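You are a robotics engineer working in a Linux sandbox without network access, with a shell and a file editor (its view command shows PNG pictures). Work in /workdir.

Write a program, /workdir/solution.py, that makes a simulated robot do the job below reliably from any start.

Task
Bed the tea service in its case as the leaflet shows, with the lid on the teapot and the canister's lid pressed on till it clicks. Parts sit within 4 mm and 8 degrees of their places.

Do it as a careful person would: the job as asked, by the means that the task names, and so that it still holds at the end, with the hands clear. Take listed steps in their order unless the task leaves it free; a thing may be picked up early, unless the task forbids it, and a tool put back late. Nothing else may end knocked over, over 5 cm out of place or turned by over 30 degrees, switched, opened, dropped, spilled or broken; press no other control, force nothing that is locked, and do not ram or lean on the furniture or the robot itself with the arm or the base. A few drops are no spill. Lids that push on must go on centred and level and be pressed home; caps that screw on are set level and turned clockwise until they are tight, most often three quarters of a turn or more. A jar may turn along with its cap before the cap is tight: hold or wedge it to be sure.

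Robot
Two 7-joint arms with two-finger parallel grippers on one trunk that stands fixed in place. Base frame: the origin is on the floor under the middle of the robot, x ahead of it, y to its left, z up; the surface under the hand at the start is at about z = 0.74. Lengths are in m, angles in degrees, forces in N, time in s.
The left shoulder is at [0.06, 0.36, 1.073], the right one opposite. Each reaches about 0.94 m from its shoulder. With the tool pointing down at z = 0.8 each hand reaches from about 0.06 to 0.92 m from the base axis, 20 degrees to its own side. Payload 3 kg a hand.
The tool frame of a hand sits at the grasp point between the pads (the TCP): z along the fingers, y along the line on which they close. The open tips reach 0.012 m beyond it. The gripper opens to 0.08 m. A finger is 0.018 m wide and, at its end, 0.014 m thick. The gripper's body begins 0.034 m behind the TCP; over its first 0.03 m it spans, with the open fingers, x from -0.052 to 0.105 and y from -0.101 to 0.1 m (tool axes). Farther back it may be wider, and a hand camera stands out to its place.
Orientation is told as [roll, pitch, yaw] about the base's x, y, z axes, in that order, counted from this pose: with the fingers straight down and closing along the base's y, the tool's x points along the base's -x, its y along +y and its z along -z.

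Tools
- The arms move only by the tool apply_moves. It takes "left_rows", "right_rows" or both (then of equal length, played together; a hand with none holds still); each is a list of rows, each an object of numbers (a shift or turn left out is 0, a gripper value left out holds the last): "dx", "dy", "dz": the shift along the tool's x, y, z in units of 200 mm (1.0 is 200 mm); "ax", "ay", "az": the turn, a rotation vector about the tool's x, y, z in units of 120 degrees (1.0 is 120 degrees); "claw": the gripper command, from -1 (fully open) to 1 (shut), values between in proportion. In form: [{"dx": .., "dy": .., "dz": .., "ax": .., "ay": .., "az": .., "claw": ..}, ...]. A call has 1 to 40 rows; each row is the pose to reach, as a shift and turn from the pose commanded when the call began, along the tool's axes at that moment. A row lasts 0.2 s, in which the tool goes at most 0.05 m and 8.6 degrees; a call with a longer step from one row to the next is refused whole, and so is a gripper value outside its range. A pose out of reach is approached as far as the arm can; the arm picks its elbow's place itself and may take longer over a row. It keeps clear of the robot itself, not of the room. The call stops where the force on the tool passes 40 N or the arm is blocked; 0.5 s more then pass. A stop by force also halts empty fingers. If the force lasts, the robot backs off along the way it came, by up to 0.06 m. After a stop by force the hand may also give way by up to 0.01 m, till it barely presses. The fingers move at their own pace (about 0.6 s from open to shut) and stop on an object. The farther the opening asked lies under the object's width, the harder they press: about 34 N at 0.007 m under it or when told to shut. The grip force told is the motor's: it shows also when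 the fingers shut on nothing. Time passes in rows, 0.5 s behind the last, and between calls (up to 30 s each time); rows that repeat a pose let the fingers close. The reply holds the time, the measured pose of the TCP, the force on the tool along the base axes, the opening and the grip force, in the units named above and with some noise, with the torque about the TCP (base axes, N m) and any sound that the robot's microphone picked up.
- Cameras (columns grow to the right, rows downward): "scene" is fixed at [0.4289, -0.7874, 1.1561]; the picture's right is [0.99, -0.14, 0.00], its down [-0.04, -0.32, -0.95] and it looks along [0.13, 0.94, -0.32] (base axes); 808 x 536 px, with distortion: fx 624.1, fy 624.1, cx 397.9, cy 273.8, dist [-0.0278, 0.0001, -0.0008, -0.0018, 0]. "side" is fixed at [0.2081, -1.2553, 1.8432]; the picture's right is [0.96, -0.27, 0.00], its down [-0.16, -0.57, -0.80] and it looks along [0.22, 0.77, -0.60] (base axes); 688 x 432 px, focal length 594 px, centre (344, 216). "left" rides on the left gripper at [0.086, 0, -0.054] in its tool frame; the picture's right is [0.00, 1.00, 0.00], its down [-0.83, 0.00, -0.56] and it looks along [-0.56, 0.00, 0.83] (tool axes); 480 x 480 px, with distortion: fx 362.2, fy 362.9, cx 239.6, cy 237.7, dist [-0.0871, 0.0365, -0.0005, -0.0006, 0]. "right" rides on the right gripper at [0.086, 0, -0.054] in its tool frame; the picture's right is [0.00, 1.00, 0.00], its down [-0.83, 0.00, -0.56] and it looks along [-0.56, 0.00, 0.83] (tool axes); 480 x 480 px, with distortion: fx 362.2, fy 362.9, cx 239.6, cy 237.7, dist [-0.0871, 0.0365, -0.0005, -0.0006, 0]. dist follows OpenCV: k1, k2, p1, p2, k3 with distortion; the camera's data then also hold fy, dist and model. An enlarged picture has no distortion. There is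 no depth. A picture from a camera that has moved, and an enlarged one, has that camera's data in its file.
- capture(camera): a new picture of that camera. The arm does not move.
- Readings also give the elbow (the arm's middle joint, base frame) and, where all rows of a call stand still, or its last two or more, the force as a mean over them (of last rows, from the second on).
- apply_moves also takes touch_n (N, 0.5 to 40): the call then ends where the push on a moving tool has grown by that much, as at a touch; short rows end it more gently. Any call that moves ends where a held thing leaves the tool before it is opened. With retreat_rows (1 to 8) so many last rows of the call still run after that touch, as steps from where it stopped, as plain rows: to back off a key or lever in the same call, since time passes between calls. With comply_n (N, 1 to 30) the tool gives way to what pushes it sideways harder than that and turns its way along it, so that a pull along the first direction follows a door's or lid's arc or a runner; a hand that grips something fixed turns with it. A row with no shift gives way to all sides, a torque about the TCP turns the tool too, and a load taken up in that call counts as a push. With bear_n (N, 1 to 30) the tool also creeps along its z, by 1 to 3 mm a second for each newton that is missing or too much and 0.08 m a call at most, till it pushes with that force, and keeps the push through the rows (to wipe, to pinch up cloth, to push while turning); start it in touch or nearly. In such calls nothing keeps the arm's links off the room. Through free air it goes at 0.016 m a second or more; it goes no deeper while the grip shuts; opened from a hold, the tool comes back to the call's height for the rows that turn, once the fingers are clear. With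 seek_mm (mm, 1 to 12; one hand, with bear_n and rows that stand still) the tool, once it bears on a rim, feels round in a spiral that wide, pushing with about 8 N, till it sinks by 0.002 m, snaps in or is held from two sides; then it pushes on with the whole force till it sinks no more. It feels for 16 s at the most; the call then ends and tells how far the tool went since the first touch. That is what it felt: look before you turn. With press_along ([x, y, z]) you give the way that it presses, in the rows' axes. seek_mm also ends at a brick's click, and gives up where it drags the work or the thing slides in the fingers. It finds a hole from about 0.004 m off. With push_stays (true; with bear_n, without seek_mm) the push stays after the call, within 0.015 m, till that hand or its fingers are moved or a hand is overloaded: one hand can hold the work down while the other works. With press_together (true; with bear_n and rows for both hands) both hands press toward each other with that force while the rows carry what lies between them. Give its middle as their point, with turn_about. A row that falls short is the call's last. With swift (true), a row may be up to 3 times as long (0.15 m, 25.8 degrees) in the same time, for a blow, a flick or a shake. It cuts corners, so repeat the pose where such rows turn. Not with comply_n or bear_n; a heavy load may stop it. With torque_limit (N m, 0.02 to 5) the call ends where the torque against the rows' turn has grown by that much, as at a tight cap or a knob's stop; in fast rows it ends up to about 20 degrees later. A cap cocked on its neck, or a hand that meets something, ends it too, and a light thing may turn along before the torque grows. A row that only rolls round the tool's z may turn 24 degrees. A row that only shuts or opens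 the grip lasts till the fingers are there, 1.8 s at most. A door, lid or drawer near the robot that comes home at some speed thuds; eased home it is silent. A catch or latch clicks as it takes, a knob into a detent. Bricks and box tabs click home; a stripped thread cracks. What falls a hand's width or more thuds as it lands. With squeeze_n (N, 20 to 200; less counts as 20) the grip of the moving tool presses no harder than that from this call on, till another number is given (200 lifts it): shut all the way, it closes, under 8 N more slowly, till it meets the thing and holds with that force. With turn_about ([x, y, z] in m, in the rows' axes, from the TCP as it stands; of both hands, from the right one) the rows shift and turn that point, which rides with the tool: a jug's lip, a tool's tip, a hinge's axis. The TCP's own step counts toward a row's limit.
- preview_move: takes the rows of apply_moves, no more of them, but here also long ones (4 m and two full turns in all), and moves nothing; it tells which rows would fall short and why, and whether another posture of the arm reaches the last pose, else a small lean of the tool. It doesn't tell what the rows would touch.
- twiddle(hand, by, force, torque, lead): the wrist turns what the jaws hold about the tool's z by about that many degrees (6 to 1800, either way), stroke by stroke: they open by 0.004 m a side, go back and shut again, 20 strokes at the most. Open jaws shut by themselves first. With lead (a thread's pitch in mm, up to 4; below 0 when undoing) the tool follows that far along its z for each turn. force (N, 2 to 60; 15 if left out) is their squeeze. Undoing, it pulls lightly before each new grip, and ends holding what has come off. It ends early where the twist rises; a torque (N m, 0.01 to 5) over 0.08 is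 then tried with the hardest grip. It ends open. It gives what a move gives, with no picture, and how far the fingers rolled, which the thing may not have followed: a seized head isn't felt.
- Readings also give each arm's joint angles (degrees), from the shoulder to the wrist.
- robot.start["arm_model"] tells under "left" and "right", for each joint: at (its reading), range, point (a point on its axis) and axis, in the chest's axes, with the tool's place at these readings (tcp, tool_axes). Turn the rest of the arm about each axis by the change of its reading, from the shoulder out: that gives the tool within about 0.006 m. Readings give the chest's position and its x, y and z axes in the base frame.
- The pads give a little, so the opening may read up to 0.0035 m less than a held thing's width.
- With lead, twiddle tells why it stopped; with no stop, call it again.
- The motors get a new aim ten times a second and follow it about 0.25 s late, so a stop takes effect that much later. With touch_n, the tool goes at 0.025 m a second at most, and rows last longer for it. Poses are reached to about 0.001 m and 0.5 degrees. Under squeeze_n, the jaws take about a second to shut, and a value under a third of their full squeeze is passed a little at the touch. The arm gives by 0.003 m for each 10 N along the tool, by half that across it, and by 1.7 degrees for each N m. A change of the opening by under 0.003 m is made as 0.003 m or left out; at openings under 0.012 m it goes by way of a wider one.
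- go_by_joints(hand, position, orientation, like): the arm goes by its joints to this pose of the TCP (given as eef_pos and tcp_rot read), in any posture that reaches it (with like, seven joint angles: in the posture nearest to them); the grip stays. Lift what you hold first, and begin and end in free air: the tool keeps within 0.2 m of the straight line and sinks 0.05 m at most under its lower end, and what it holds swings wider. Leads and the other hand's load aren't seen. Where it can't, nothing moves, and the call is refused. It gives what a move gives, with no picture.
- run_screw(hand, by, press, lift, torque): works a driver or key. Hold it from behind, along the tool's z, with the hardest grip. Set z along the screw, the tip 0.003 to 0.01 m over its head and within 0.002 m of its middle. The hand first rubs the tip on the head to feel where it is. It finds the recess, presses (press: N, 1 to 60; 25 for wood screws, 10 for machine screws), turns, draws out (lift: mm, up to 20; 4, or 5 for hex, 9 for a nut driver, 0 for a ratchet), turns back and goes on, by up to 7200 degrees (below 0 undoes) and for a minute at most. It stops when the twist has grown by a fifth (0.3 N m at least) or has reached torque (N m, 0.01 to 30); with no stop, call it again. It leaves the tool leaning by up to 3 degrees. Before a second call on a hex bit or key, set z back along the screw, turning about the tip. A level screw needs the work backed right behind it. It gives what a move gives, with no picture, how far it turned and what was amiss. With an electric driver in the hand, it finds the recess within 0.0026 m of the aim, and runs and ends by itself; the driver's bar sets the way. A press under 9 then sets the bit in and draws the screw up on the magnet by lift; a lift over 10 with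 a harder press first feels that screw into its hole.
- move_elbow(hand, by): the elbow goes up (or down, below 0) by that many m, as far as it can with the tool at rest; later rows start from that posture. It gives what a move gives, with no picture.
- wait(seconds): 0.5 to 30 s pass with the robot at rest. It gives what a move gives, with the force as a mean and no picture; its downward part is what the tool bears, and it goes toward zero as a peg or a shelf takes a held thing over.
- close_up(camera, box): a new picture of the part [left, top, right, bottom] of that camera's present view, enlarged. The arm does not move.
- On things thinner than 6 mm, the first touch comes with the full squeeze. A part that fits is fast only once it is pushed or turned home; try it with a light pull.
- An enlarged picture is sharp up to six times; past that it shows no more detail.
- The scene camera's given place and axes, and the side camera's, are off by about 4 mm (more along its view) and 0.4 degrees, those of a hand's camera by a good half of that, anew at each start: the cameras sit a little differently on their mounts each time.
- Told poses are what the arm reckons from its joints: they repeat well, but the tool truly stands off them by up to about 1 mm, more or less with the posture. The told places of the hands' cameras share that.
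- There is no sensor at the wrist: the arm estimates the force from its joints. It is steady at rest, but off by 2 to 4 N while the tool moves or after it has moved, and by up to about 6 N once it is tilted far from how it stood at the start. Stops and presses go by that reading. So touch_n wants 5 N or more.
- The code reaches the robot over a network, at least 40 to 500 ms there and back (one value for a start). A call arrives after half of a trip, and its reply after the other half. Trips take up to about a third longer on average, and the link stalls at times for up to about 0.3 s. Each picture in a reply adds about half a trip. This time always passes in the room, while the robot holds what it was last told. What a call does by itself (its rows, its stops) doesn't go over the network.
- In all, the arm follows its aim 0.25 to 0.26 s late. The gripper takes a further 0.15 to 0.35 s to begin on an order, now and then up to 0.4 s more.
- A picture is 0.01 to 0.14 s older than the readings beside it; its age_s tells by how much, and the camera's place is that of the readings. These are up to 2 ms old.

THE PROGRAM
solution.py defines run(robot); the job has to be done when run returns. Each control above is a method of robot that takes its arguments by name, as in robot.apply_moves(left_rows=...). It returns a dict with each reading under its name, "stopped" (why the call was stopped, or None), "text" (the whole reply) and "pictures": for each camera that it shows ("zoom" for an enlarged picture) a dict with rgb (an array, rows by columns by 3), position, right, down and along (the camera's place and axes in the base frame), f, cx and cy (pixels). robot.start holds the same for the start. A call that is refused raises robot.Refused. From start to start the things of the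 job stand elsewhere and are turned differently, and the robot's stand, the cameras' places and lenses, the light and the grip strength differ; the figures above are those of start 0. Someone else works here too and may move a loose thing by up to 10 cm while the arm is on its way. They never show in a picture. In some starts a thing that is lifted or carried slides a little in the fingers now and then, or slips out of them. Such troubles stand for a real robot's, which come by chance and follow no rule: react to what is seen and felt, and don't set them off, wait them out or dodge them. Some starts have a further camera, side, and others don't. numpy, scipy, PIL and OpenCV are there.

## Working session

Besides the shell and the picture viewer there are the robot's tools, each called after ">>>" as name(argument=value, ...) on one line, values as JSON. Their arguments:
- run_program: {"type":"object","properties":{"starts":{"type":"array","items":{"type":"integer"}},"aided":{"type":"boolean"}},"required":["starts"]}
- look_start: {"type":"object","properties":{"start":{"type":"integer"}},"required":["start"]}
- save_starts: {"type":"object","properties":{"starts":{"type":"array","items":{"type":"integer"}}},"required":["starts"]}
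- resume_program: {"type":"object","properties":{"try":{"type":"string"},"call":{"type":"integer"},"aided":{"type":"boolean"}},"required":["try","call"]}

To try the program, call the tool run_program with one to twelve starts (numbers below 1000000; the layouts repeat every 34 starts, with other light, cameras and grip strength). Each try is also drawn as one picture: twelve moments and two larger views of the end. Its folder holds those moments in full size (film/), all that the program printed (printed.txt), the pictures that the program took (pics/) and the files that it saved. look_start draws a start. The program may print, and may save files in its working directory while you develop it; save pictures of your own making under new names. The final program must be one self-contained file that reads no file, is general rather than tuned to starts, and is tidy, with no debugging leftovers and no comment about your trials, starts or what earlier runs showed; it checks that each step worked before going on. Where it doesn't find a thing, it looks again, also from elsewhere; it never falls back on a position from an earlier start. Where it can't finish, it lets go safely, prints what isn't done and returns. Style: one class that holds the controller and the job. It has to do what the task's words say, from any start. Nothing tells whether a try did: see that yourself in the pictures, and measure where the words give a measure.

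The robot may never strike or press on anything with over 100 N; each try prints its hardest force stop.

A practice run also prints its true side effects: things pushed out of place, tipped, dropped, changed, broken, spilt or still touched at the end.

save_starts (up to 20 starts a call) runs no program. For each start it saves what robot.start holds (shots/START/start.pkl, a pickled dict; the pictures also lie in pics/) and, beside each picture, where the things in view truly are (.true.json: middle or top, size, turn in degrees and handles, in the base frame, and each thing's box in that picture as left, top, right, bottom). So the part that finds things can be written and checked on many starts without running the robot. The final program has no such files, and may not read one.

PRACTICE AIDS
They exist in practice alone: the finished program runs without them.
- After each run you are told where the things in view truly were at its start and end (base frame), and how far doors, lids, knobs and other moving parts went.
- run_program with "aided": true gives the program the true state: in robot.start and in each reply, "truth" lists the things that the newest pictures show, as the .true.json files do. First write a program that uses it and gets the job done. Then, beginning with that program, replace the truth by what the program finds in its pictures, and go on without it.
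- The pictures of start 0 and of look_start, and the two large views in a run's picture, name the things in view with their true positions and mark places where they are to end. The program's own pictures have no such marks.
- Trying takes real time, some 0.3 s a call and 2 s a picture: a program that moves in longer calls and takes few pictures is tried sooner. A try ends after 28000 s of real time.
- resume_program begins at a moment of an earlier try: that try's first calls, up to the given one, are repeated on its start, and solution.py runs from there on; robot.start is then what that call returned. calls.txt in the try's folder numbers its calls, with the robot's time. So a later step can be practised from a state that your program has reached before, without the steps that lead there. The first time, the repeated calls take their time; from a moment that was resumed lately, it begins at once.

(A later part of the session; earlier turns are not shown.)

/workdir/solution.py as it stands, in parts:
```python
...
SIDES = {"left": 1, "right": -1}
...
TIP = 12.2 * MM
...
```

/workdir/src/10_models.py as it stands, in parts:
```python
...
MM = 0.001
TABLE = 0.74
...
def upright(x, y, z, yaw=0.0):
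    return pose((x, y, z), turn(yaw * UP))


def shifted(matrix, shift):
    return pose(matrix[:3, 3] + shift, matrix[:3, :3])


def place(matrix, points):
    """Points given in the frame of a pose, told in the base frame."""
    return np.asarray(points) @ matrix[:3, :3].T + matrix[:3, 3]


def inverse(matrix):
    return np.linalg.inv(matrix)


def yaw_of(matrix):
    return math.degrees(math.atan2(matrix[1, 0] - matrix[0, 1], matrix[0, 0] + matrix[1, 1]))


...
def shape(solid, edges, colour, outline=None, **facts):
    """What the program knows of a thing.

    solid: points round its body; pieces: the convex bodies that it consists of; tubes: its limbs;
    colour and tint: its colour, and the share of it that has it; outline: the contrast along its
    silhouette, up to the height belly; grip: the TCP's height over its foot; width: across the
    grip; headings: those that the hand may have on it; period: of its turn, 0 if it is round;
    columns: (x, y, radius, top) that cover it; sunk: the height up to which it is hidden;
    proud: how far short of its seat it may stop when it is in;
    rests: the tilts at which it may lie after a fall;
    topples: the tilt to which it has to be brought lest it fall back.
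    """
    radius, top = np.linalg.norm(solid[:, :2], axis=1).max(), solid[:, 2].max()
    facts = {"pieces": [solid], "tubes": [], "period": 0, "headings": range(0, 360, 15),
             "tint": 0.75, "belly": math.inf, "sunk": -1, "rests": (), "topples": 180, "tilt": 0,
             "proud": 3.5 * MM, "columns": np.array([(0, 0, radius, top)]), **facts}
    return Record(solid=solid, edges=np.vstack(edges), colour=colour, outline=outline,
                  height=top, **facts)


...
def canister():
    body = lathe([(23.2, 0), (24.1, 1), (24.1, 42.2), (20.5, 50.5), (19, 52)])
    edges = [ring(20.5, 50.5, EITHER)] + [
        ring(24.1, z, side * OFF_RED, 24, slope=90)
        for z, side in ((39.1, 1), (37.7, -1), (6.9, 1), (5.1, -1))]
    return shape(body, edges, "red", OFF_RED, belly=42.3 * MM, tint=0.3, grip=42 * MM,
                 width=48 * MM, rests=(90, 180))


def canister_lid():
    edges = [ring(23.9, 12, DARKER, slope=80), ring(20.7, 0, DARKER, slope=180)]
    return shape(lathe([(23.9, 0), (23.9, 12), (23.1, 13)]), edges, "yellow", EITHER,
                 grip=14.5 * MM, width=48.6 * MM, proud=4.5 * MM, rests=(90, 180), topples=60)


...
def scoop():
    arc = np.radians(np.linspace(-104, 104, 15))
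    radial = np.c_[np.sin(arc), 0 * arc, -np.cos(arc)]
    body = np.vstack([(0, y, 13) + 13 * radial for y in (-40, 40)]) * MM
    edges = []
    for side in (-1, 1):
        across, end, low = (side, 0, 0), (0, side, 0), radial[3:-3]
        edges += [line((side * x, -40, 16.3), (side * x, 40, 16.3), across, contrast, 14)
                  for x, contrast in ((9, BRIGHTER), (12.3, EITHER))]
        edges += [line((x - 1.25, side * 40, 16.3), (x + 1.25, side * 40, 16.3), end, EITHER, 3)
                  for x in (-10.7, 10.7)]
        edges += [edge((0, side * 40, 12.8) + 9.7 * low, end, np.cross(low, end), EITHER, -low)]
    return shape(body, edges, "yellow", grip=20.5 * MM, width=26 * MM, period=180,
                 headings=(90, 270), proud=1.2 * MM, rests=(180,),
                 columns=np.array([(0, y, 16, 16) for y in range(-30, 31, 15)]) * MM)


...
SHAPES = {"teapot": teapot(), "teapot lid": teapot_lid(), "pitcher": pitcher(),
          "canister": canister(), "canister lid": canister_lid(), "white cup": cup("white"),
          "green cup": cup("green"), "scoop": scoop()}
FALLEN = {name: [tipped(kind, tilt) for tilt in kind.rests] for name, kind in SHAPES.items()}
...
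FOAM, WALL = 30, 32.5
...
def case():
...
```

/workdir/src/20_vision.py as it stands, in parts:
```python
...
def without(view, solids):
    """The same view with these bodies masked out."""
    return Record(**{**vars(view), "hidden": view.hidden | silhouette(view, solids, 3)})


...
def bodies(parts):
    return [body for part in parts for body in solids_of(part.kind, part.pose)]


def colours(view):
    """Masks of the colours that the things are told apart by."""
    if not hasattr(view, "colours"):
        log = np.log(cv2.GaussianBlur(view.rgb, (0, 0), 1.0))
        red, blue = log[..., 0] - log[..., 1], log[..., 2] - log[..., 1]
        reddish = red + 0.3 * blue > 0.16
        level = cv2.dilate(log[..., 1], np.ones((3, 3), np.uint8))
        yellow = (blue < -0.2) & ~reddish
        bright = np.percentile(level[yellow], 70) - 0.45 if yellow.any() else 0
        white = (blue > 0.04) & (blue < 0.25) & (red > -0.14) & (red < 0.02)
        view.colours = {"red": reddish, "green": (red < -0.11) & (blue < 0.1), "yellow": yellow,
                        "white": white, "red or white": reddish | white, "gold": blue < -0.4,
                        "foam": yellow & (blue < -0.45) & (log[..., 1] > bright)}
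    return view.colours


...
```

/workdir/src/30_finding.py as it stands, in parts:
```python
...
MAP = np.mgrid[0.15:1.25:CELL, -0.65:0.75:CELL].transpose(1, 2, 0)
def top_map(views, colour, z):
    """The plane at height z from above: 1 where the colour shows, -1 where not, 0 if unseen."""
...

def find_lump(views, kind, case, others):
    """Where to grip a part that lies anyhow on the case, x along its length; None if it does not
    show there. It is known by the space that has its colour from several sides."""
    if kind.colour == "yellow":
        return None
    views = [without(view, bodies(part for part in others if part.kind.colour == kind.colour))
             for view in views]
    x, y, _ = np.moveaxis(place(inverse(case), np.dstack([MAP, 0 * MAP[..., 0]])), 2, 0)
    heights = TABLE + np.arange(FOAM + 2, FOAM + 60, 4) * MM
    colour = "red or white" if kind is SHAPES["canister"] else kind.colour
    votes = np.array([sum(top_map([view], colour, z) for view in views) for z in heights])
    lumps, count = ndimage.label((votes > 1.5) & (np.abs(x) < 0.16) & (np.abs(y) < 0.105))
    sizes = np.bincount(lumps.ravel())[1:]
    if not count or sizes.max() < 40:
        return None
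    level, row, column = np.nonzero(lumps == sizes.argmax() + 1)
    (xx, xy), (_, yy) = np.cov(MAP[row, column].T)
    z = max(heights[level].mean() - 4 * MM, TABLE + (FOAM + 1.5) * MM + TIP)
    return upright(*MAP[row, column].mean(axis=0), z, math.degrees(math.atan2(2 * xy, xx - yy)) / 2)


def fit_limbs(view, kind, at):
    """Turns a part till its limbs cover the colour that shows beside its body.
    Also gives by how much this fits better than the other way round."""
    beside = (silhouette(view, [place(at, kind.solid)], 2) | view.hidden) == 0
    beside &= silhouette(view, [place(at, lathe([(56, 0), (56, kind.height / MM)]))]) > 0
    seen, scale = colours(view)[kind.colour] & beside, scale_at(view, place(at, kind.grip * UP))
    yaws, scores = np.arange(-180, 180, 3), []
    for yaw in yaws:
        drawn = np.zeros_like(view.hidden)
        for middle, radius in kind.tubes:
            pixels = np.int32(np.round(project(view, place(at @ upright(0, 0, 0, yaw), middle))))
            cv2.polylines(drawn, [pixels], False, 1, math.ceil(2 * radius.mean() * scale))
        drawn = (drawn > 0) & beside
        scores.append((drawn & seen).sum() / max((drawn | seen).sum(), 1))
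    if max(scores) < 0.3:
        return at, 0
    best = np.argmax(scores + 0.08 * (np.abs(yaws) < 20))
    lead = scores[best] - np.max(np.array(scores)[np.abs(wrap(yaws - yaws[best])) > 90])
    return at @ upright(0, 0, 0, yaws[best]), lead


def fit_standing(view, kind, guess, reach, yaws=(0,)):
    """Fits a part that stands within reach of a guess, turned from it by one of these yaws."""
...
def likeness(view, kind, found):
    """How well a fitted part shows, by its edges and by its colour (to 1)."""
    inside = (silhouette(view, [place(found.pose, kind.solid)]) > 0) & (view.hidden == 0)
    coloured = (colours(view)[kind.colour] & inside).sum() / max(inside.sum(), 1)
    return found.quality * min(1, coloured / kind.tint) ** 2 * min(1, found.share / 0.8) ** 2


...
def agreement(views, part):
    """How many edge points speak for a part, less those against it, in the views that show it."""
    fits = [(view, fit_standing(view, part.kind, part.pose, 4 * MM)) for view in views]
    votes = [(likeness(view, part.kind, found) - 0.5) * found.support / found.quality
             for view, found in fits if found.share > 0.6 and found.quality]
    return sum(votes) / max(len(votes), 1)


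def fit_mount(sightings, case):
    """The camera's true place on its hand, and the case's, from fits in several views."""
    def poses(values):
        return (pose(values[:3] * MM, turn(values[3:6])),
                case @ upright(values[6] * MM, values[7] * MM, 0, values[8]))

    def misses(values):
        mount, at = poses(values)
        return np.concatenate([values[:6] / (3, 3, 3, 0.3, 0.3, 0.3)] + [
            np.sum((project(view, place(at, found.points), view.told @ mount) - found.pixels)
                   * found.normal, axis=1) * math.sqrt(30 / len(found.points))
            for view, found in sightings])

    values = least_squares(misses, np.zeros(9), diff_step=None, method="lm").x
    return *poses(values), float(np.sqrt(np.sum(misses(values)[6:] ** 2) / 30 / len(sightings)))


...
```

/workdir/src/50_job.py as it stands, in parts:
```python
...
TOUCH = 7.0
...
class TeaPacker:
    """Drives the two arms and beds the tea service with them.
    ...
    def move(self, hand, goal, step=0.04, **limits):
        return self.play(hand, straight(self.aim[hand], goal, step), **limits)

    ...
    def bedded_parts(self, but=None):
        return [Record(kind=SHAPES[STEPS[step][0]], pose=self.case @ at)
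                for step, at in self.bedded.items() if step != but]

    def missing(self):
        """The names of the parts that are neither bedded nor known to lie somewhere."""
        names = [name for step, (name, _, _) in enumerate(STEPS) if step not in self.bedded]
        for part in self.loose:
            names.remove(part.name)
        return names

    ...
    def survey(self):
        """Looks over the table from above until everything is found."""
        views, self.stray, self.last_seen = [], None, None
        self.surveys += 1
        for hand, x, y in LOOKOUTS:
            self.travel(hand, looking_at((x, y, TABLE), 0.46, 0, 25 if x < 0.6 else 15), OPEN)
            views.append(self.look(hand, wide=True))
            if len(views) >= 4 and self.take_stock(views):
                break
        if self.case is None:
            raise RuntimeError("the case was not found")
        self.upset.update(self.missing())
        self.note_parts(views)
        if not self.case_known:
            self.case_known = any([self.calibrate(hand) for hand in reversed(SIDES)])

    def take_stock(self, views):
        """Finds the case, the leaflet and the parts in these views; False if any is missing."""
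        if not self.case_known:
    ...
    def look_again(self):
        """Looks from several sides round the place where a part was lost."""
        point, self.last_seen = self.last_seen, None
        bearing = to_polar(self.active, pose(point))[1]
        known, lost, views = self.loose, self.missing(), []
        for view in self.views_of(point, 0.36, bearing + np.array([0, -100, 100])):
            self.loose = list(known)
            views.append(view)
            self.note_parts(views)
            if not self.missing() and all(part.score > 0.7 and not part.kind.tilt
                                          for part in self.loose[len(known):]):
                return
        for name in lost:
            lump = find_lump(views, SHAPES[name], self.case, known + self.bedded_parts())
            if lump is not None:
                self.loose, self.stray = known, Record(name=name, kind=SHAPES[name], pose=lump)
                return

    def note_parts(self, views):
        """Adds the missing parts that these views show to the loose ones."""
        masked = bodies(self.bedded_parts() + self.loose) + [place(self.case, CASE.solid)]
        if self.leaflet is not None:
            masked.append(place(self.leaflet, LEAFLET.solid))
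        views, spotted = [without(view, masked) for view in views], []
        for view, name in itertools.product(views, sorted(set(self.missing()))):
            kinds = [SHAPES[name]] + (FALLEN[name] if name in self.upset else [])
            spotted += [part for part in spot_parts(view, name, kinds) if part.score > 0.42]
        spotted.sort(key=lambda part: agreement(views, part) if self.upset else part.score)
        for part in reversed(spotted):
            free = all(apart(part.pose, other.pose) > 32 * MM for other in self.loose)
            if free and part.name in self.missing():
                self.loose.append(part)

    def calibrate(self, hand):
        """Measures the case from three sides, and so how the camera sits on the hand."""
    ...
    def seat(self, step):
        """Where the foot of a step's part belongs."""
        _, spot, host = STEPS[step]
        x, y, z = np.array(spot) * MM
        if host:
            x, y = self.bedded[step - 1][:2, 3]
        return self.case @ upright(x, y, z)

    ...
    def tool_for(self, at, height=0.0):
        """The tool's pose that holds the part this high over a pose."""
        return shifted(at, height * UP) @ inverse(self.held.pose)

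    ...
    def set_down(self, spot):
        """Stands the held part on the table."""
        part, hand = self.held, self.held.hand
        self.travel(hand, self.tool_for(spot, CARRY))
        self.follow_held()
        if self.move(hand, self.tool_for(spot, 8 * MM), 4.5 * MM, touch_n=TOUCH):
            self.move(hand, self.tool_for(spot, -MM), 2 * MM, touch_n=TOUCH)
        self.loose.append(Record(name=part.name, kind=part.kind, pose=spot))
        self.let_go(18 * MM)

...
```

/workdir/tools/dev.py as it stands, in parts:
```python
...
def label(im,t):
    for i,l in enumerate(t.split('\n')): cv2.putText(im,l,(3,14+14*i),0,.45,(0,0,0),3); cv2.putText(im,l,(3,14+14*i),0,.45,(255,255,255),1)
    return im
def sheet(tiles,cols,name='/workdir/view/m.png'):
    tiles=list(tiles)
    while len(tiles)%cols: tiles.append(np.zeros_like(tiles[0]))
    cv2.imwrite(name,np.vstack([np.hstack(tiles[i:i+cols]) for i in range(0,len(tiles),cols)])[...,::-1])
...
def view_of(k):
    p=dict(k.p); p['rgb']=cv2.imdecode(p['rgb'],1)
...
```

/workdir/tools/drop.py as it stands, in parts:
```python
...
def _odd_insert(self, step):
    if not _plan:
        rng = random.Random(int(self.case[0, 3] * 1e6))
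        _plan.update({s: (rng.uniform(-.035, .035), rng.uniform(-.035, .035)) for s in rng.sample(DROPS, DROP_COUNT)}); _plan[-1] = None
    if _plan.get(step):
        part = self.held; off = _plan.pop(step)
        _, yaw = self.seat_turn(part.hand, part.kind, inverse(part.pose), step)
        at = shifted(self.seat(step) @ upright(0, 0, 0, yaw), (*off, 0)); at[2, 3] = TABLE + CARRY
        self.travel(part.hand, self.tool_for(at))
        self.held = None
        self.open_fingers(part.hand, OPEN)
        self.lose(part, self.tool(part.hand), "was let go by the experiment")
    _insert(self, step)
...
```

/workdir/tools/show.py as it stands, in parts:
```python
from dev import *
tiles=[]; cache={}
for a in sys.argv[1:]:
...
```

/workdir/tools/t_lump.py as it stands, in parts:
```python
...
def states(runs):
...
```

```bash
cd /workdir && python - <<'EOF'
def sub(path, old, new):
    s=open(path).read(); assert s.count(old)==1, (path, old, s.count(old)); open(path,'w').write(s.replace(old,new))
F='src/30_finding.py'; J='src/50_job.py'; M='src/10_models.py'
s=open(F).read(); a=s.index('def find_lump'); b=s.index('def fit_limbs')
s=s[:a]+s[b:]
a=s.index('def fit_mount')
s=s[:a]+'''def find_lump(views, kind, case):
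    """The middle of a part that lies anyhow on the case, x along its length, or None.
    It is known by the space that has its colour from several sides."""
    x, y, _ = np.moveaxis(place(inverse(case), np.dstack([MAP, 0 * MAP[..., 0]])), 2, 0)
    heights = TABLE + np.arange(FOAM + 2, FOAM + 60, 4) * MM
    votes = np.array([sum(top_map([view], kind.on_foam, z) for view in views) for z in heights])
    lumps, count = ndimage.label((votes > 1.5) & (np.abs(x) < 0.16) & (np.abs(y) < 0.105))
    sizes = np.bincount(lumps.ravel())[1:]
    if not count or sizes.max() < 40:
        return None
    level, row, column = np.nonzero(lumps == sizes.argmax() + 1)
    (xx, xy), (_, yy) = np.cov(MAP[row, column].T)
    yaw = math.degrees(math.atan2(2 * xy, xx - yy)) / 2
    return upright(*MAP[row, column].mean(axis=0), heights[level].mean() - 4 * MM, yaw)


def find_flat(views, kinds, case):
    """The foot of a round part that lies flat on the foam, known by its edges, or None."""
    parts = []
    for kind, x, y in itertools.product(kinds, range(-120, 121, 40), (-60, -20, 20, 60)):
        guess = case @ upright(x * MM, y * MM, FOAM * MM)
        fits = [(view, fit_standing(view, kind, guess, 22 * MM)) for view in views[:2]]
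        parts += [Record(kind=kind, pose=found.pose) for view, found in fits
                  if likeness(view, kind, found) > 0.5]
    best = max(parts, key=lambda part: agreement(views, part), default=None)
    return best.pose if best and agreement(views, best) > 8 else None


'''+s[a:]
open(F,'w').write(s)
sub('src/20_vision.py','''        view.colours = {"red": reddish, "green": (red < -0.11) & (blue < 0.1), "yellow": yellow,
                        "white": white, "red or white": reddish | white, "gold": blue < -0.4,
                        "foam": yellow & (blue < -0.45) & (log[..., 1] > bright)}
''','''        view.colours = {"red": reddish, "green": (red < -0.11) & (blue < 0.1), "yellow": yellow,
                        "white": white, "red or white": reddish | white, "gold": blue < -0.4,
                        "tan": yellow & (blue > -0.43) & (red > 0.12),
                        "foam": yellow & (blue < -0.45) & (log[..., 1] > bright)}
''')
sub(M,'''             "proud": 3.5 * MM, "columns"''','''             "on_foam": colour, "proud": 3.5 * MM, "columns"''')
sub(M,'''                 width=48 * MM, rests=(90, 180))''','''                 width=48 * MM, on_foam="red or white", rests=(90, 180))''')
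sub(M,'''proud=4.5 * MM, rests=(90, 180), topples=60)''','''on_foam=None, proud=4.5 * MM, rests=(90, 180), topples=60)''')
sub(M,'''proud=1.2 * MM, rests=(180,),''','''on_foam="tan", proud=1.2 * MM, rests=(180,),''')
s=open(J).read(); a=s.index('        for name in lost:'); b=s.index('    def note_parts')
s=s[:a]+'''        for name in lost:
            self.stray = self.find_on_case(views, name, known + self.bedded_parts())
            if self.stray:
                self.loose = known
                return

    def find_on_case(self, views, name, others):
        """A part that has fallen on the case, with the point to grip it at; or None."""
        kind = SHAPES[name]
        alike = [part for part in others if kind.colour in ("yellow", part.kind.colour)]
        views = [without(view, bodies(alike)) for view in views]
        at = (find_lump(views, kind, self.case) if kind.on_foam
              else find_flat(views, [kind, FALLEN[name][-1]], self.case))
        if at is None:
            return None
        z = max(at[2, 3], TABLE + (FOAM + 1.5) * MM + TIP)
        lengthwise = 90 if name == "scoop" else 0
        return Record(name=name, kind=kind, pose=upright(*at[:2, 3], z, yaw_of(at) + lengthwise))

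'''+s[b:]
open(J,'w').write(s)
sub(J,'''        if self.move(hand, self.tool_for(spot, 8 * MM), 4.5 * MM, touch_n=TOUCH):''','''        if self.move(hand, self.tool_for(spot, 35 * MM), 4.5 * MM, touch_n=TOUCH):''')
sub(J,'''            self.case_known = any([self.calibrate(hand) for hand in reversed(SIDES)])
''','''            self.case_known = any([self.calibrate(hand) for hand in reversed(SIDES)])
        if self.missing():
            self.last_seen = self.case[:3, 3]
''')
D='tools/drop.py'
sub(D,"(rng.uniform(-.035, .035), rng.uniform(-.035, .035))","(rng.uniform(-.06, .03), rng.uniform(-.06, .06))")
sub(D,"shifted(self.seat(step) @ upright(0, 0, 0, yaw), (*off, 0))","self.seat(step) @ upright(*off, 0, yaw)")
EOF
tools/build.sh dev && cat tools/drop.py >> solution.py && cat >> solution.py <<'EOF'
DROPS, DROP_COUNT = [4, 9], 2
_sv = TeaPacker.survey
def _survey(self):
    if self.bedded: raise RuntimeError('experiment over')
    _sv(self)
TeaPacker.survey = _survey
EOF
python -c "import solution"
```

```text
1661 solution.py
```

>>> run_program(starts=[7,8,9,10,11,12,13,14], aided=true)

```text
start 7: the program ran to its end; ended at 294 s after 142 calls; force stops 0; side effects: none; picture: runs/020_start7/film.png
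truly, at the start (base frame, m): tea service case middle [0.568, 0.075, 0.756], turned -8.0 degrees; clay teapot middle [0.699, 0.405, 0.762], turned 163.0 degrees; clay teapot lid middle [0.822, -0.167, 0.751], turned 45.0 degrees; celadon pitcher middle [0.632, -0.22, 0.768], turned 176.0 degrees; tasting cup middle [0.611, 0.288, 0.758], turned 131.0 degrees; tasting cup middle [0.603, -0.09, 0.758], turned -18.0 degrees; tasting cup middle [0.777, -0.243, 0.758], turned 113.0 degrees; tasting cup middle [0.691, 0.269, 0.758], turned -60.0 degrees; sealed tea canister middle [0.924, -0.264, 0.766], turned 100.0 degrees; bamboo scoop middle [0.784, 0.165, 0.748], turned 87.0 degrees; tea canister lid middle [0.785, 0.248, 0.746], turned -156.0 degrees
truly, at the end (base frame, m): tea service case middle [0.568, 0.075, 0.756], turned -8.0 degrees; clay teapot middle [0.501, 0.124, 0.774], turned -8.0 degrees; clay teapot lid middle [0.501, 0.124, 0.8], turned 125.0 degrees; celadon pitcher middle [0.599, 0.111, 0.78], turned -102.0 degrees; tasting cup middle [0.611, 0.288, 0.758], turned 131.0 degrees; tasting cup middle [0.603, -0.09, 0.758], turned -18.0 degrees; tasting cup middle [0.777, -0.243, 0.758], turned 113.0 degrees; tasting cup middle [0.691, 0.269, 0.758], turned -60.0 degrees; sealed tea canister middle [0.672, 0.101, 0.778], turned 92.0 degrees; bamboo scoop middle [0.784, 0.165, 0.748], turned 87.0 degrees; tea canister lid middle [0.629, 0.03, 0.776], turned -143.0 degrees
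Trying again: the canister lid is not where it was
Trying again: the canister lid is not where it was
Trying again: the canister lid was let go by the experiment
Stopped: experiment over
Not done: the canister lid is not in its place.
Not done: the white cup is not in its place.
Not done: the green cup is not in its place.
Not done: the green cup is not in its place.
Not done: the white cup is not in its place.
Not done: the scoop is not in its place.

start 8: the program ran to its end; ended at 336 s after 167 calls; force stops 0; side effects: none; picture: runs/020_start8/film.png
truly, at the start (base frame, m): tea service case middle [0.441, 0.041, 0.756], turned 72.0 degrees; clay teapot middle [0.489, 0.286, 0.762], turned -60.0 degrees; clay teapot lid middle [0.616, -0.307, 0.751], turned -25.0 degrees; celadon pitcher middle [0.494, -0.233, 0.768], turned -20.0 degrees; tasting cup middle [0.683, 0.03, 0.758], turned -127.0 degrees; tasting cup middle [0.432, -0.345, 0.758], turned -61.0 degrees; tasting cup middle [0.681, -0.049, 0.758], turned 149.0 degrees; tasting cup middle [0.644, 0.369, 0.758], turned -79.0 degrees; sealed tea canister middle [0.553, -0.412, 0.766], turned 33.0 degrees; bamboo scoop middle [0.765, 0.177, 0.748], turned -154.0 degrees; tea canister lid middle [0.638, 0.21, 0.746], turned -159.0 degrees
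truly, at the end (base frame, m): tea service case middle [0.441, 0.041, 0.756], turned 72.0 degrees; clay teapot middle [0.38, -0.018, 0.774], turned 74.0 degrees; clay teapot lid middle [0.38, -0.016, 0.8], turned 38.0 degrees; celadon pitcher middle [0.411, 0.077, 0.78], turned -8.0 degrees; tasting cup middle [0.683, 0.03, 0.758], turned -127.0 degrees; tasting cup middle [0.432, -0.345, 0.758], turned -61.0 degrees; tasting cup middle [0.681, -0.049, 0.758], turned 149.0 degrees; tasting cup middle [0.644, 0.369, 0.758], turned -79.0 degrees; sealed tea canister middle [0.433, 0.149, 0.778], turned 68.0 degrees; bamboo scoop middle [0.765, 0.177, 0.748], turned -154.0 degrees; tea canister lid middle [0.391, 0.213, 0.764], turned -139.0 degrees
Trying again: the canister slipped out of the fingers
Trying again: the canister slipped out of the fingers
Trying again: the canister lid was let go by the experiment
Trying again: the canister lid is not where it was
Trying again: the canister lid is not where it was
Stopped: experiment over
Not done: the canister lid is not in its place.
Not done: the white cup is not in its place.
Not done: the green cup is not in its place.
Not done: the green cup is not in its place.
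Not done: the white cup is not in its place.
Not done: the scoop is not in its place.

start 9: the program ran to its end; ended at 676 s after 331 calls; force stops 0; side effects: none; picture: runs/020_start9/film.png
truly, at the start (base frame, m): tea service case middle [0.59, 0.1, 0.756], turned -90.0 degrees; clay teapot middle [0.65, 0.505, 0.762], turned -40.0 degrees; clay teapot lid middle [0.456, -0.125, 0.751], turned 110.0 degrees; celadon pitcher middle [0.429, -0.037, 0.768], turned 22.0 degrees; tasting cup middle [0.769, 0.255, 0.758], turned 62.0 degrees; tasting cup middle [0.727, -0.087, 0.758], turned 139.0 degrees; tasting cup middle [0.413, 0.141, 0.758], turned 126.0 degrees; tasting cup middle [0.542, 0.33, 0.758], turned -129.0 degrees; sealed tea canister middle [0.742, -0.161, 0.766], turned 96.0 degrees; bamboo scoop middle [0.527, -0.129, 0.748], turned -159.0 degrees; tea canister lid middle [0.77, 0.041, 0.746], turned -116.0 degrees
truly, at the end (base frame, m): tea service case middle [0.59, 0.101, 0.756], turned -90.0 degrees; clay teapot middle [0.631, 0.174, 0.774], turned -90.0 degrees; clay teapot lid middle [0.632, 0.172, 0.8], turned 125.0 degrees; celadon pitcher middle [0.63, 0.075, 0.78], turned 67.0 degrees; tasting cup middle [0.545, 0.209, 0.77], turned 47.0 degrees; tasting cup middle [0.546, 0.154, 0.77], turned 124.0 degrees; tasting cup middle [0.545, 0.099, 0.77], turned 81.0 degrees; tasting cup middle [0.545, 0.044, 0.77], turned 155.0 degrees; sealed tea canister middle [0.631, 0.001, 0.778], turned 111.0 degrees; bamboo scoop middle [0.482, 0.007, 0.77], turned -90.0 degrees; tea canister lid middle [0.631, 0.001, 0.803], turned 22.0 degrees
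Trying again: the canister lid was let go by the experiment
222 Trying fish_out canister lid #40 [552.7, 29.5, 783.7] y-89.9 t0.0 off ([1.0, 0.0, 8.0], 180, 21.0)
Trying again: the canister lid is in the fingers' way
Trying again: the white cup slipped out of the fingers
Trying again: the scoop was let go by the experiment
Stopped: experiment over
Not done: the scoop is not in its place.

start 10: the program ran to its end; ended at 230 s after 125 calls; force stops 0; side effects: none; picture: runs/020_start10/film.png
truly, at the start (base frame, m): tea service case middle [0.614, 0.078, 0.756], turned -89.0 degrees; clay teapot middle [0.484, 0.309, 0.762], turned -130.0 degrees; clay teapot lid middle [0.695, -0.294, 0.751], turned 32.0 degrees; celadon pitcher middle [0.404, -0.148, 0.768], turned -88.0 degrees; tasting cup middle [0.644, 0.276, 0.758], turned 69.0 degrees; tasting cup middle [0.697, -0.121, 0.758], turned 4.0 degrees; tasting cup middle [0.519, -0.289, 0.758], turned 32.0 degrees; tasting cup middle [0.618, 0.374, 0.758], turned 11.0 degrees; sealed tea canister middle [0.798, -0.085, 0.766], turned 168.0 degrees; bamboo scoop middle [0.769, 0.268, 0.748], turned 80.0 degrees; tea canister lid middle [0.621, 0.503, 0.746], turned 89.0 degrees
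truly, at the end (base frame, m): tea service case middle [0.614, 0.078, 0.756], turned -89.0 degrees; clay teapot middle [0.652, 0.152, 0.774], turned -88.0 degrees; clay teapot lid middle [0.652, 0.152, 0.8], turned 78.0 degrees; celadon pitcher middle [0.655, 0.055, 0.78], turned -87.0 degrees; tasting cup middle [0.644, 0.276, 0.758], turned 69.0 degrees; tasting cup middle [0.697, -0.121, 0.758], turned 4.0 degrees; tasting cup middle [0.519, -0.289, 0.758], turned 32.0 degrees; tasting cup middle [0.618, 0.374, 0.758], turned 11.0 degrees; sealed tea canister middle [0.656, -0.02, 0.778], turned -100.0 degrees; bamboo scoop middle [0.769, 0.268, 0.748], turned 80.0 degrees; tea canister lid middle [0.714, 0.048, 0.764], turned -101.0 degrees
Trying again: the canister lid was let go by the experiment
Trying again: the canister lid can't be taken where it was seen
Trying again: the canister lid can't be taken where it was seen
Stopped: experiment over
Not done: the canister lid is not in its place.
Not done: the white cup is not in its place.
Not done: the green cup is not in its place.
Not done: the green cup is not in its place.
Not done: the white cup is not in its place.
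Not done: the scoop is not in its place.

start 11: the program ran to its end; ended at 711 s after 382 calls; force stops 0; side effects: none; picture: runs/020_start11/film.png
truly, at the start (base frame, m): tea service case middle [0.608, 0.19, 0.756], turned 112.0 degrees; clay teapot middle [0.809, 0.355, 0.762], turned 84.0 degrees; clay teapot lid middle [0.818, -0.087, 0.751], turned -116.0 degrees; celadon pitcher middle [0.845, 0.0, 0.768], turned 166.0 degrees; tasting cup middle [0.512, 0.403, 0.758], turned 153.0 degrees; tasting cup middle [0.572, -0.242, 0.758], turned -51.0 degrees; tasting cup middle [0.844, -0.295, 0.758], turned 59.0 degrees; tasting cup middle [0.822, 0.122, 0.758], turned 22.0 degrees; sealed tea canister middle [0.715, -0.203, 0.766], turned 164.0 degrees; bamboo scoop middle [0.71, -0.064, 0.748], turned -122.0 degrees; tea canister lid middle [0.852, 0.219, 0.746], turned -91.0 degrees
truly, at the end (base frame, m): tea service case middle [0.61, 0.185, 0.756], turned 112.0 degrees; clay teapot middle [0.6, 0.103, 0.774], turned 113.0 degrees; clay teapot lid middle [0.6, 0.105, 0.8], turned -34.0 degrees; celadon pitcher middle [0.564, 0.194, 0.78], turned 83.0 degrees; tasting cup middle [0.692, 0.101, 0.77], turned 174.0 degrees; tasting cup middle [0.672, 0.152, 0.77], turned -53.0 degrees; tasting cup middle [0.652, 0.203, 0.77], turned 126.0 degrees; tasting cup middle [0.632, 0.254, 0.77], turned 104.0 degrees; sealed tea canister middle [0.537, 0.264, 0.778], turned -145.0 degrees; bamboo scoop middle [0.606, 0.304, 0.771], turned 111.0 degrees; tea canister lid middle [0.537, 0.264, 0.803], turned 82.0 degrees
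Trying again: the pitcher is not where it was
Trying again: the canister lid was let go by the experiment
374 Trying fish_out canister lid #61 [511.8, 208.4, 783.7] y112.1 t0.0 off ([2.0, -1.0, 5.0], 6, 21.0)
Trying again: the scoop was let go by the experiment
659 Trying fish_out scoop #107 [644.2, 337.7, 783.7] y100.2 t0.0 off ([-18.0, -8.0, 14.0], 35, 112.0)

start 12: the program ran to its end; ended at 255 s after 133 calls; force stops 0; side effects: none; picture: runs/020_start12/film.png
truly, at the start (base frame, m): tea service case middle [0.544, -0.018, 0.756], turned -101.0 degrees; clay teapot middle [0.616, 0.274, 0.762], turned 68.0 degrees; clay teapot lid middle [0.751, -0.175, 0.751], turned -60.0 degrees; celadon pitcher middle [0.562, -0.444, 0.768], turned -162.0 degrees; tasting cup middle [0.737, 0.084, 0.758], turned 7.0 degrees; tasting cup middle [0.68, -0.26, 0.758], turned -71.0 degrees; tasting cup middle [0.77, -0.374, 0.758], turned 75.0 degrees; tasting cup middle [0.705, 0.265, 0.758], turned 89.0 degrees; sealed tea canister middle [0.463, -0.253, 0.766], turned 1.0 degrees; bamboo scoop middle [0.712, -0.087, 0.748], turned 41.0 degrees; tea canister lid middle [0.839, 0.008, 0.746], turned 7.0 degrees
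truly, at the end (base frame, m): tea service case middle [0.544, -0.018, 0.756], turned -101.0 degrees; clay teapot middle [0.597, 0.046, 0.774], turned -102.0 degrees; clay teapot lid middle [0.597, 0.044, 0.8], turned -70.0 degrees; celadon pitcher middle [0.579, -0.051, 0.78], turned -113.0 degrees; tasting cup middle [0.737, 0.084, 0.758], turned 7.0 degrees; tasting cup middle [0.68, -0.26, 0.758], turned -71.0 degrees; tasting cup middle [0.77, -0.374, 0.758], turned 75.0 degrees; tasting cup middle [0.705, 0.265, 0.758], turned 89.0 degrees; sealed tea canister middle [0.565, -0.124, 0.778], turned 5.0 degrees; bamboo scoop middle [0.712, -0.087, 0.748], turned 41.0 degrees; tea canister lid middle [0.542, -0.093, 0.793], turned -59.0 degrees
Trying again: the canister lid was let go by the experiment
Stopped: experiment over
Not done: the canister lid is not in its place.
Not done: the white cup is not in its place.
Not done: the green cup is not in its place.
Not done: the green cup is not in its place.
Not done: the white cup is not in its place.
Not done: the scoop is not in its place.

start 13: the program ran to its end; ended at 540 s after 291 calls; force stops 0; side effects: none; picture: runs/020_start13/film.png
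truly, at the start (base frame, m): tea service case middle [0.59, 0.15, 0.756], turned -90.0 degrees; clay teapot middle [0.648, 0.374, 0.762], turned -162.0 degrees; clay teapot lid middle [0.777, 0.252, 0.751], turned -138.0 degrees; celadon pitcher middle [0.497, -0.187, 0.768], turned 156.0 degrees; tasting cup middle [0.444, 0.301, 0.758], turned 72.0 degrees; tasting cup middle [0.753, 0.11, 0.758], turned -72.0 degrees; tasting cup middle [0.764, 0.04, 0.758], turned -165.0 degrees; tasting cup middle [0.358, 0.43, 0.758], turned -17.0 degrees; sealed tea canister middle [0.352, 0.009, 0.766], turned 162.0 degrees; bamboo scoop middle [0.411, 0.12, 0.748], turned -110.0 degrees; tea canister lid middle [0.611, 0.536, 0.746], turned 55.0 degrees
truly, at the end (base frame, m): tea service case middle [0.591, 0.153, 0.756], turned -91.0 degrees; clay teapot middle [0.632, 0.225, 0.774], turned -89.0 degrees; clay teapot lid middle [0.632, 0.223, 0.8], turned 177.0 degrees; celadon pitcher middle [0.631, 0.127, 0.78], turned 171.0 degrees; tasting cup middle [0.546, 0.261, 0.77], turned 73.0 degrees; tasting cup middle [0.546, 0.151, 0.77], turned -12.0 degrees; tasting cup middle [0.547, 0.206, 0.77], turned 135.0 degrees; tasting cup middle [0.546, 0.096, 0.77], turned -77.0 degrees; sealed tea canister middle [0.63, 0.052, 0.778], turned 161.0 degrees; bamboo scoop middle [0.549, 0.041, 0.771], turned -91.0 degrees; tea canister lid middle [0.63, 0.052, 0.803], turned 16.0 degrees
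Trying again: the canister lid was let go by the experiment
Trying again: the scoop was let go by the experiment

start 14: the program ran to its end; ended at 667 s after 351 calls; force stops 0; side effects: none; picture: runs/020_start14/film.png
truly, at the start (base frame, m): tea service case middle [0.571, 0.146, 0.756], turned 71.0 degrees; clay teapot middle [0.619, 0.429, 0.762], turned 44.0 degrees; clay teapot lid middle [0.736, -0.264, 0.751], turned 69.0 degrees; celadon pitcher middle [0.799, 0.044, 0.768], turned 1.0 degrees; tasting cup middle [0.758, 0.306, 0.758], turned 79.0 degrees; tasting cup middle [0.462, -0.123, 0.758], turned 143.0 degrees; tasting cup middle [0.681, -0.154, 0.758], turned -137.0 degrees; tasting cup middle [0.749, 0.492, 0.758], turned 95.0 degrees; sealed tea canister middle [0.835, -0.066, 0.766], turned 50.0 degrees; bamboo scoop middle [0.827, 0.216, 0.748], turned 47.0 degrees; tea canister lid middle [0.743, 0.4, 0.746], turned 171.0 degrees
truly, at the end (base frame, m): tea service case middle [0.572, 0.146, 0.756], turned 71.0 degrees; clay teapot middle [0.51, 0.09, 0.774], turned 70.0 degrees; clay teapot lid middle [0.511, 0.092, 0.8], turned 64.0 degrees; celadon pitcher middle [0.544, 0.183, 0.78], turned 67.0 degrees; tasting cup middle [0.634, 0.185, 0.77], turned 60.0 degrees; tasting cup middle [0.597, 0.081, 0.77], turned 131.0 degrees; tasting cup middle [0.615, 0.133, 0.77], turned -123.0 degrees; tasting cup middle [0.579, 0.03, 0.77], turned 61.0 degrees; sealed tea canister middle [0.569, 0.253, 0.778], turned -16.0 degrees; bamboo scoop middle [0.647, 0.239, 0.771], turned -110.0 degrees; tea canister lid middle [0.569, 0.253, 0.803], turned -20.0 degrees
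Trying again: the teapot is not where it was
Trying again: the canister slipped out of the fingers
Trying again: the canister lid was let go by the experiment
330 Trying fish_out canister lid #57 [623.7, 207.2, 783.7] y70.9 t0.0 off ([-0.0, 1.0, 8.0], 180, 95.0)
Trying again: the scoop was let go by the experiment
600 Trying fish_out scoop #101 [685.7, 251.1, 783.7] y70.5 t0.0 off ([-10.0, 4.0, 3.0], 0, 70.0)
```

```bash
cd /workdir/tools && python - <<'EOF'
from t_lump import *
tiles=[]
for s in states([20]):
    n=s.d.split('start')[1]
    if (n,s.missing[0]) in (('7','canister lid'),('8','canister lid'),('10','canister lid'),('12','canister lid'),('9','scoop')): print(s.d,s.no,s.missing,len(s.looks))
EOF
grep -h "look_again\|let go" ../runs/020_start{7,8,10,12,9}/log.txt | cut -c1-200
```

```text
020_start10 38 ['canister lid'] 3
020_start10 41 ['canister lid'] 3
020_start12 42 ['canister lid'] 3
020_start7 41 ['canister lid'] 1
020_start7 44 ['canister lid'] 1
020_start8 50 ['canister lid'] 3
020_start8 54 ['canister lid'] 3
020_start9 102 ['scoop'] 3
254 look_again: #41 missing [] last ('canister lid', 0.83, '[745.4, 296.3, 740.0] y-0.0 t0.0', ' ERR[1.4, 0.3, 0.5] tt0')
268 look_again: #44 missing [] last ('canister lid', 0.95, '[745.1, 296.3, 740.0] y-0.0 t0.0', ' ERR[1.1, 0.3, 0.5] tt0')
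Trying again: the canister lid was let go by the experiment
194 look_again: #34 missing [] last ('canister', 0.63, '[573.3, -350.0, 740.0] y0.0 t0.0', ' ERR[0.3, 0.0, 0.0] tt0')
225 look_again: #40 missing [] last ('canister', 0.62, '[585.4, -270.4, 740.0] y-0.0 t0.0', ' ERR[0.4, 0.6, 0.0] tt0')
Trying again: the canister lid was let go by the experiment
293 look_again: #52 missing [] last ('canister lid@90', 0.45, '[387.1, 218.3, 740.0] y144.2 t0.0', ' ERR[-3.5, 5.0, -0.1] tt113 dy-77')
322 look_again: #56 missing [] last ('canister lid@90', 0.5, '[385.2, 215.5, 740.0] y143.4 t0.0', ' ERR[-5.4, 2.2, -0.1] tt113 dy-78')
Trying again: the canister lid was let go by the experiment
202 look_again: #40 missing [] last ('canister lid@90', 0.65, '[714.4, 47.1, 740.0] y-175.0 t0.0', ' ERR[0.9, -0.9, -0.1] tt108 dy-74')
221 look_again: #43 missing [] last ('canister lid@90', 0.46, '[721.4, 46.2, 740.0] y168.4 t0.0', ' ERR[7.9, -1.9, -0.1] tt108 dy-91')
Trying again: the canister lid was let go by the experiment
246 look_again: #44 missing ['canister lid'] last ('green cup', 0.7, '[768.7, -378.3, 740.0] y0.0 t0.0', ' ERR[-1.3, -4.3, -0.5] tt0')
Trying again: the canister lid was let go by the experiment
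222 look_again: #40 missing ['canister lid'] last ('green cup', 0.67, '[413.0, 141.5, 740.0] y-0.0 t0.0', ' ERR[-0.0, 0.5, -0.5] tt0')
265 look_again: #44 missing [] last ('canister lid@180', 0.88, '[390.3, -0.3, 740.0] y-0.0 t0.0', ' ERR[0.3, -0.3, 0.5] tt180')
302 look_again: #48 missing [] last ('canister lid@180', 0.94, '[389.9, 0.3, 740.0] y-0.0 t0.0', ' ERR[-0.1, 0.3, 0.5] tt180')
349 look_again: #52 missing [] last ('canister lid', 0.94, '[392.3, -5.2, 740.0] y0.0 t0.0', ' ERR[0.3, -0.2, 0.5] tt0')
424 look_again: #63 missing [] last ('white cup@180', 0.76, '[620.4, 324.3, 740.0] y-0.0 t0.0', '')
574 look_again: #87 missing [] last ('white cup@63', 0.87, '[600.1, 359.4, 740.0] y3.6 t0.0', ' ERR[-3.4, -0.2, 4.2] tt63 dy-132')
609 look_again: #92 missing [] last ('white cup', 0.87, '[595.5, 360.4, 740.0] y-0.0 t0.0', ' ERR[0.5, 0.4, -0.5] tt0')
Trying again: the scoop was let go by the experiment
669 look_again: #104 missing ['scoop'] last []
```

```bash
cd /workdir/tools && grep -A14 "step 4" ../runs/020_start7/log.txt | cut -c1-200 | head -16; python show.py @20,7 42:raw 45:raw @20,9 102:raw 103:raw 104:raw @20,10 39:raw @20,8 51:raw @20,12 43:raw
```

```text
230 plan: == step 4 canister lid at [789.0, 247.4, 740.0] y0.0 t0.0 -> left cost 0.6 polar [0.74, -8.78, 0.75, -6.22, 0.0, 0.0] spot False
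244 follow_part: #39 True canister lid q0.87 sh1.00 d[-0.3, 0.1, 0.0] t0.0 ERR[0.3, 0.6, 0.5] tt0
250 #40 SETBACK canister lid q0.07 sh1.00 d[-1.1, 0.7, 0.0] t0.0 ERR[40.1, -57.1, 0.5] tt0 | None
Trying again: the canister lid is not where it was
254 look_again: #41 missing [] last ('canister lid', 0.83, '[745.4, 296.3, 740.0] y-0.0 t0.0', ' ERR[1.4, 0.3, 0.5] tt0')
254 plan: == step 4 canister lid at [745.4, 296.3, 740.0] y-0.0 t0.0 -> left cost 1.0 polar [0.69, -5.31, 0.75, 65.31, 0.0, 0.0] spot False
258 follow_part: #42 True canister lid q0.72 sh1.00 d[-1.1, 0.4, 0.0] t0.0 ERR[0.6, -0.4, 0.5] tt0
264 #43 SETBACK canister lid q0.48 sh1.00 d[-0.3, 0.7, 0.0] t0.0 ERR[0.4, -0.3, 0.5] tt0 | None
Trying again: the canister lid is not where it was
268 look_again: #44 missing [] last ('canister lid', 0.95, '[745.1, 296.3, 740.0] y-0.0 t0.0', ' ERR[1.1, 0.3, 0.5] tt0')
268 plan: == step 4 canister lid at [745.1, 296.3, 740.0] y-0.0 t0.0 -> left cost 1.0 polar [0.69, -5.31, 0.75, 50.31, 0.0, 0.0] spot False
272 follow_part: #45 True canister lid q0.82 sh1.00 d[-0.3, 0.8, 0.0] t0.0 ERR[0.8, -0.0, 0.5] tt0
278 follow_part: #46 True canister lid q0.76 sh1.00 d[-0.5, 0.4, 0.0] t0.0 ERR[0.3, -0.3, 0.5] tt0
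282 follow_held: #47 True canister lid q0.81 t0.2 chg[-0.2, -0.4, -0.3] ERR[1.1, -0.4, 0.3] tt0 TRUEIN[1.0, 0.0, 8.0] w0.0477
287 #47 SETBACK canister lid q0.38 sh0.94 d[-0.9, -0.7, -1.1] t8.5 ERR[9.2, 0.2, -11.0] tt0 | None
Trying again: the canister lid was let go by the experiment
```

View /workdir/view/m.png

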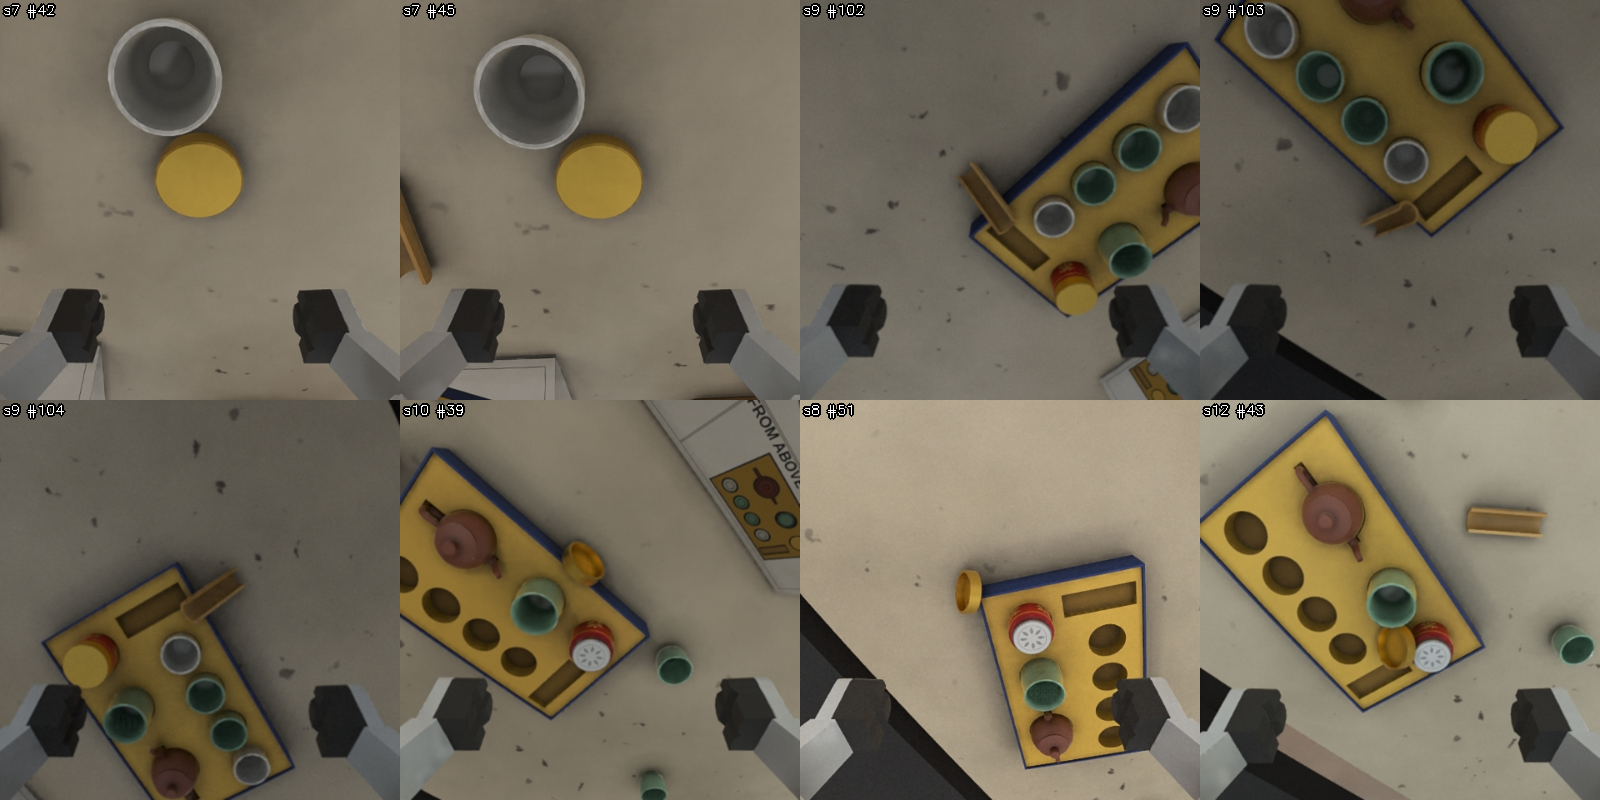

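```bash
cd /workdir/tools && python show.py @20,7 43 43:raw 46 47; cd ..; for n in "canister lid" scoop "teapot lid" teapot pitcher canister "white cup" "green cup"; do echo -n "$n: "; grep -h "follow_part: #[0-9]* True $n q" runs/0{12,13,15,17,18,19,20}*/log.txt | grep -o " q[0-9.]*" | sort | head -7 | tr '\n' ' '; echo; done
```

```text
canister lid:  q0.62  q0.69  q0.72  q0.72  q0.72  q0.72  q0.73 
scoop:  q0.84  q0.87  q0.88  q0.89  q0.89  q0.90  q0.91 
teapot lid:  q0.49  q0.62  q0.65  q0.65  q0.66  q0.68  q0.68 
teapot:  q0.39  q0.59  q0.60  q0.61  q0.61  q0.62  q0.63 
pitcher:  q0.56  q0.58  q0.59  q0.59  q0.61  q0.61  q0.62 
canister:  q0.44  q0.61  q0.67  q0.67  q0.67  q0.68  q0.69 
white cup:  q0.77  q0.79  q0.79  q0.80  q0.80  q0.81  q0.81 
green cup:  q0.69  q0.75  q0.76  q0.76  q0.77  q0.77  q0.78 
```

View /workdir/view/m.png

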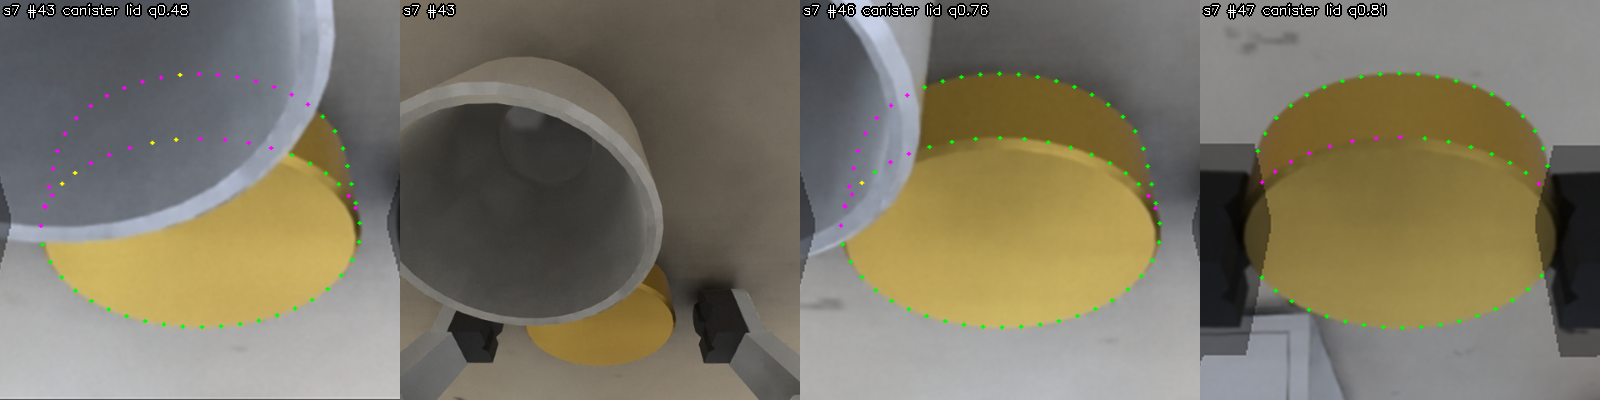

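```bash
cd /workdir/tools && cat > t_tan.py <<'EOF'
from t_lump import *
tiles=[]
for s in states([20]):
    if s.missing!=['scoop'] or len(s.looks)<3: continue
    views=[without(view_of(k),bodies(s.parts)) for k in s.looks]
    T=[t for k in s.looks for t in k.truth if t['name']=='bamboo scoop'][0]
    r=find_lump(views,SHAPES['scoop'],s.case)
    print(s.d,s.no,T['centre'],T['tilt'],T['yaw'], None if r is None else (np.round((r[:3,3]-T['centre'])*1000), round(yaw_of(r)+90)))
    if len(tiles)<12:
      for v in views:
        im=np.clip(v.rgb*(135/np.median(v.rgb)),0,255).astype(np.uint8); im[colours(v)['tan']]=(255,0,255); im[v.hidden>0]//=2
        tiles.append(label(cv2.resize(im,(300,300)),s.d))
sheet(tiles,6)
EOF
OMP_NUM_THREADS=1 python t_tan.py
```

```text
020_start11 105 [0.662, 0.346, 0.77] 35 112.0 (array([-18.,  -8.,  10.]), 100)
020_start13 82 [0.43, 0.104, 0.748] 180 -99.0 None
020_start14 99 [0.696, 0.247, 0.781] 0 70.0 (array([-10.,   4.,   1.]), 71)
020_start9 102 [0.482, 0.007, 0.77] 35 -90.0 None
```

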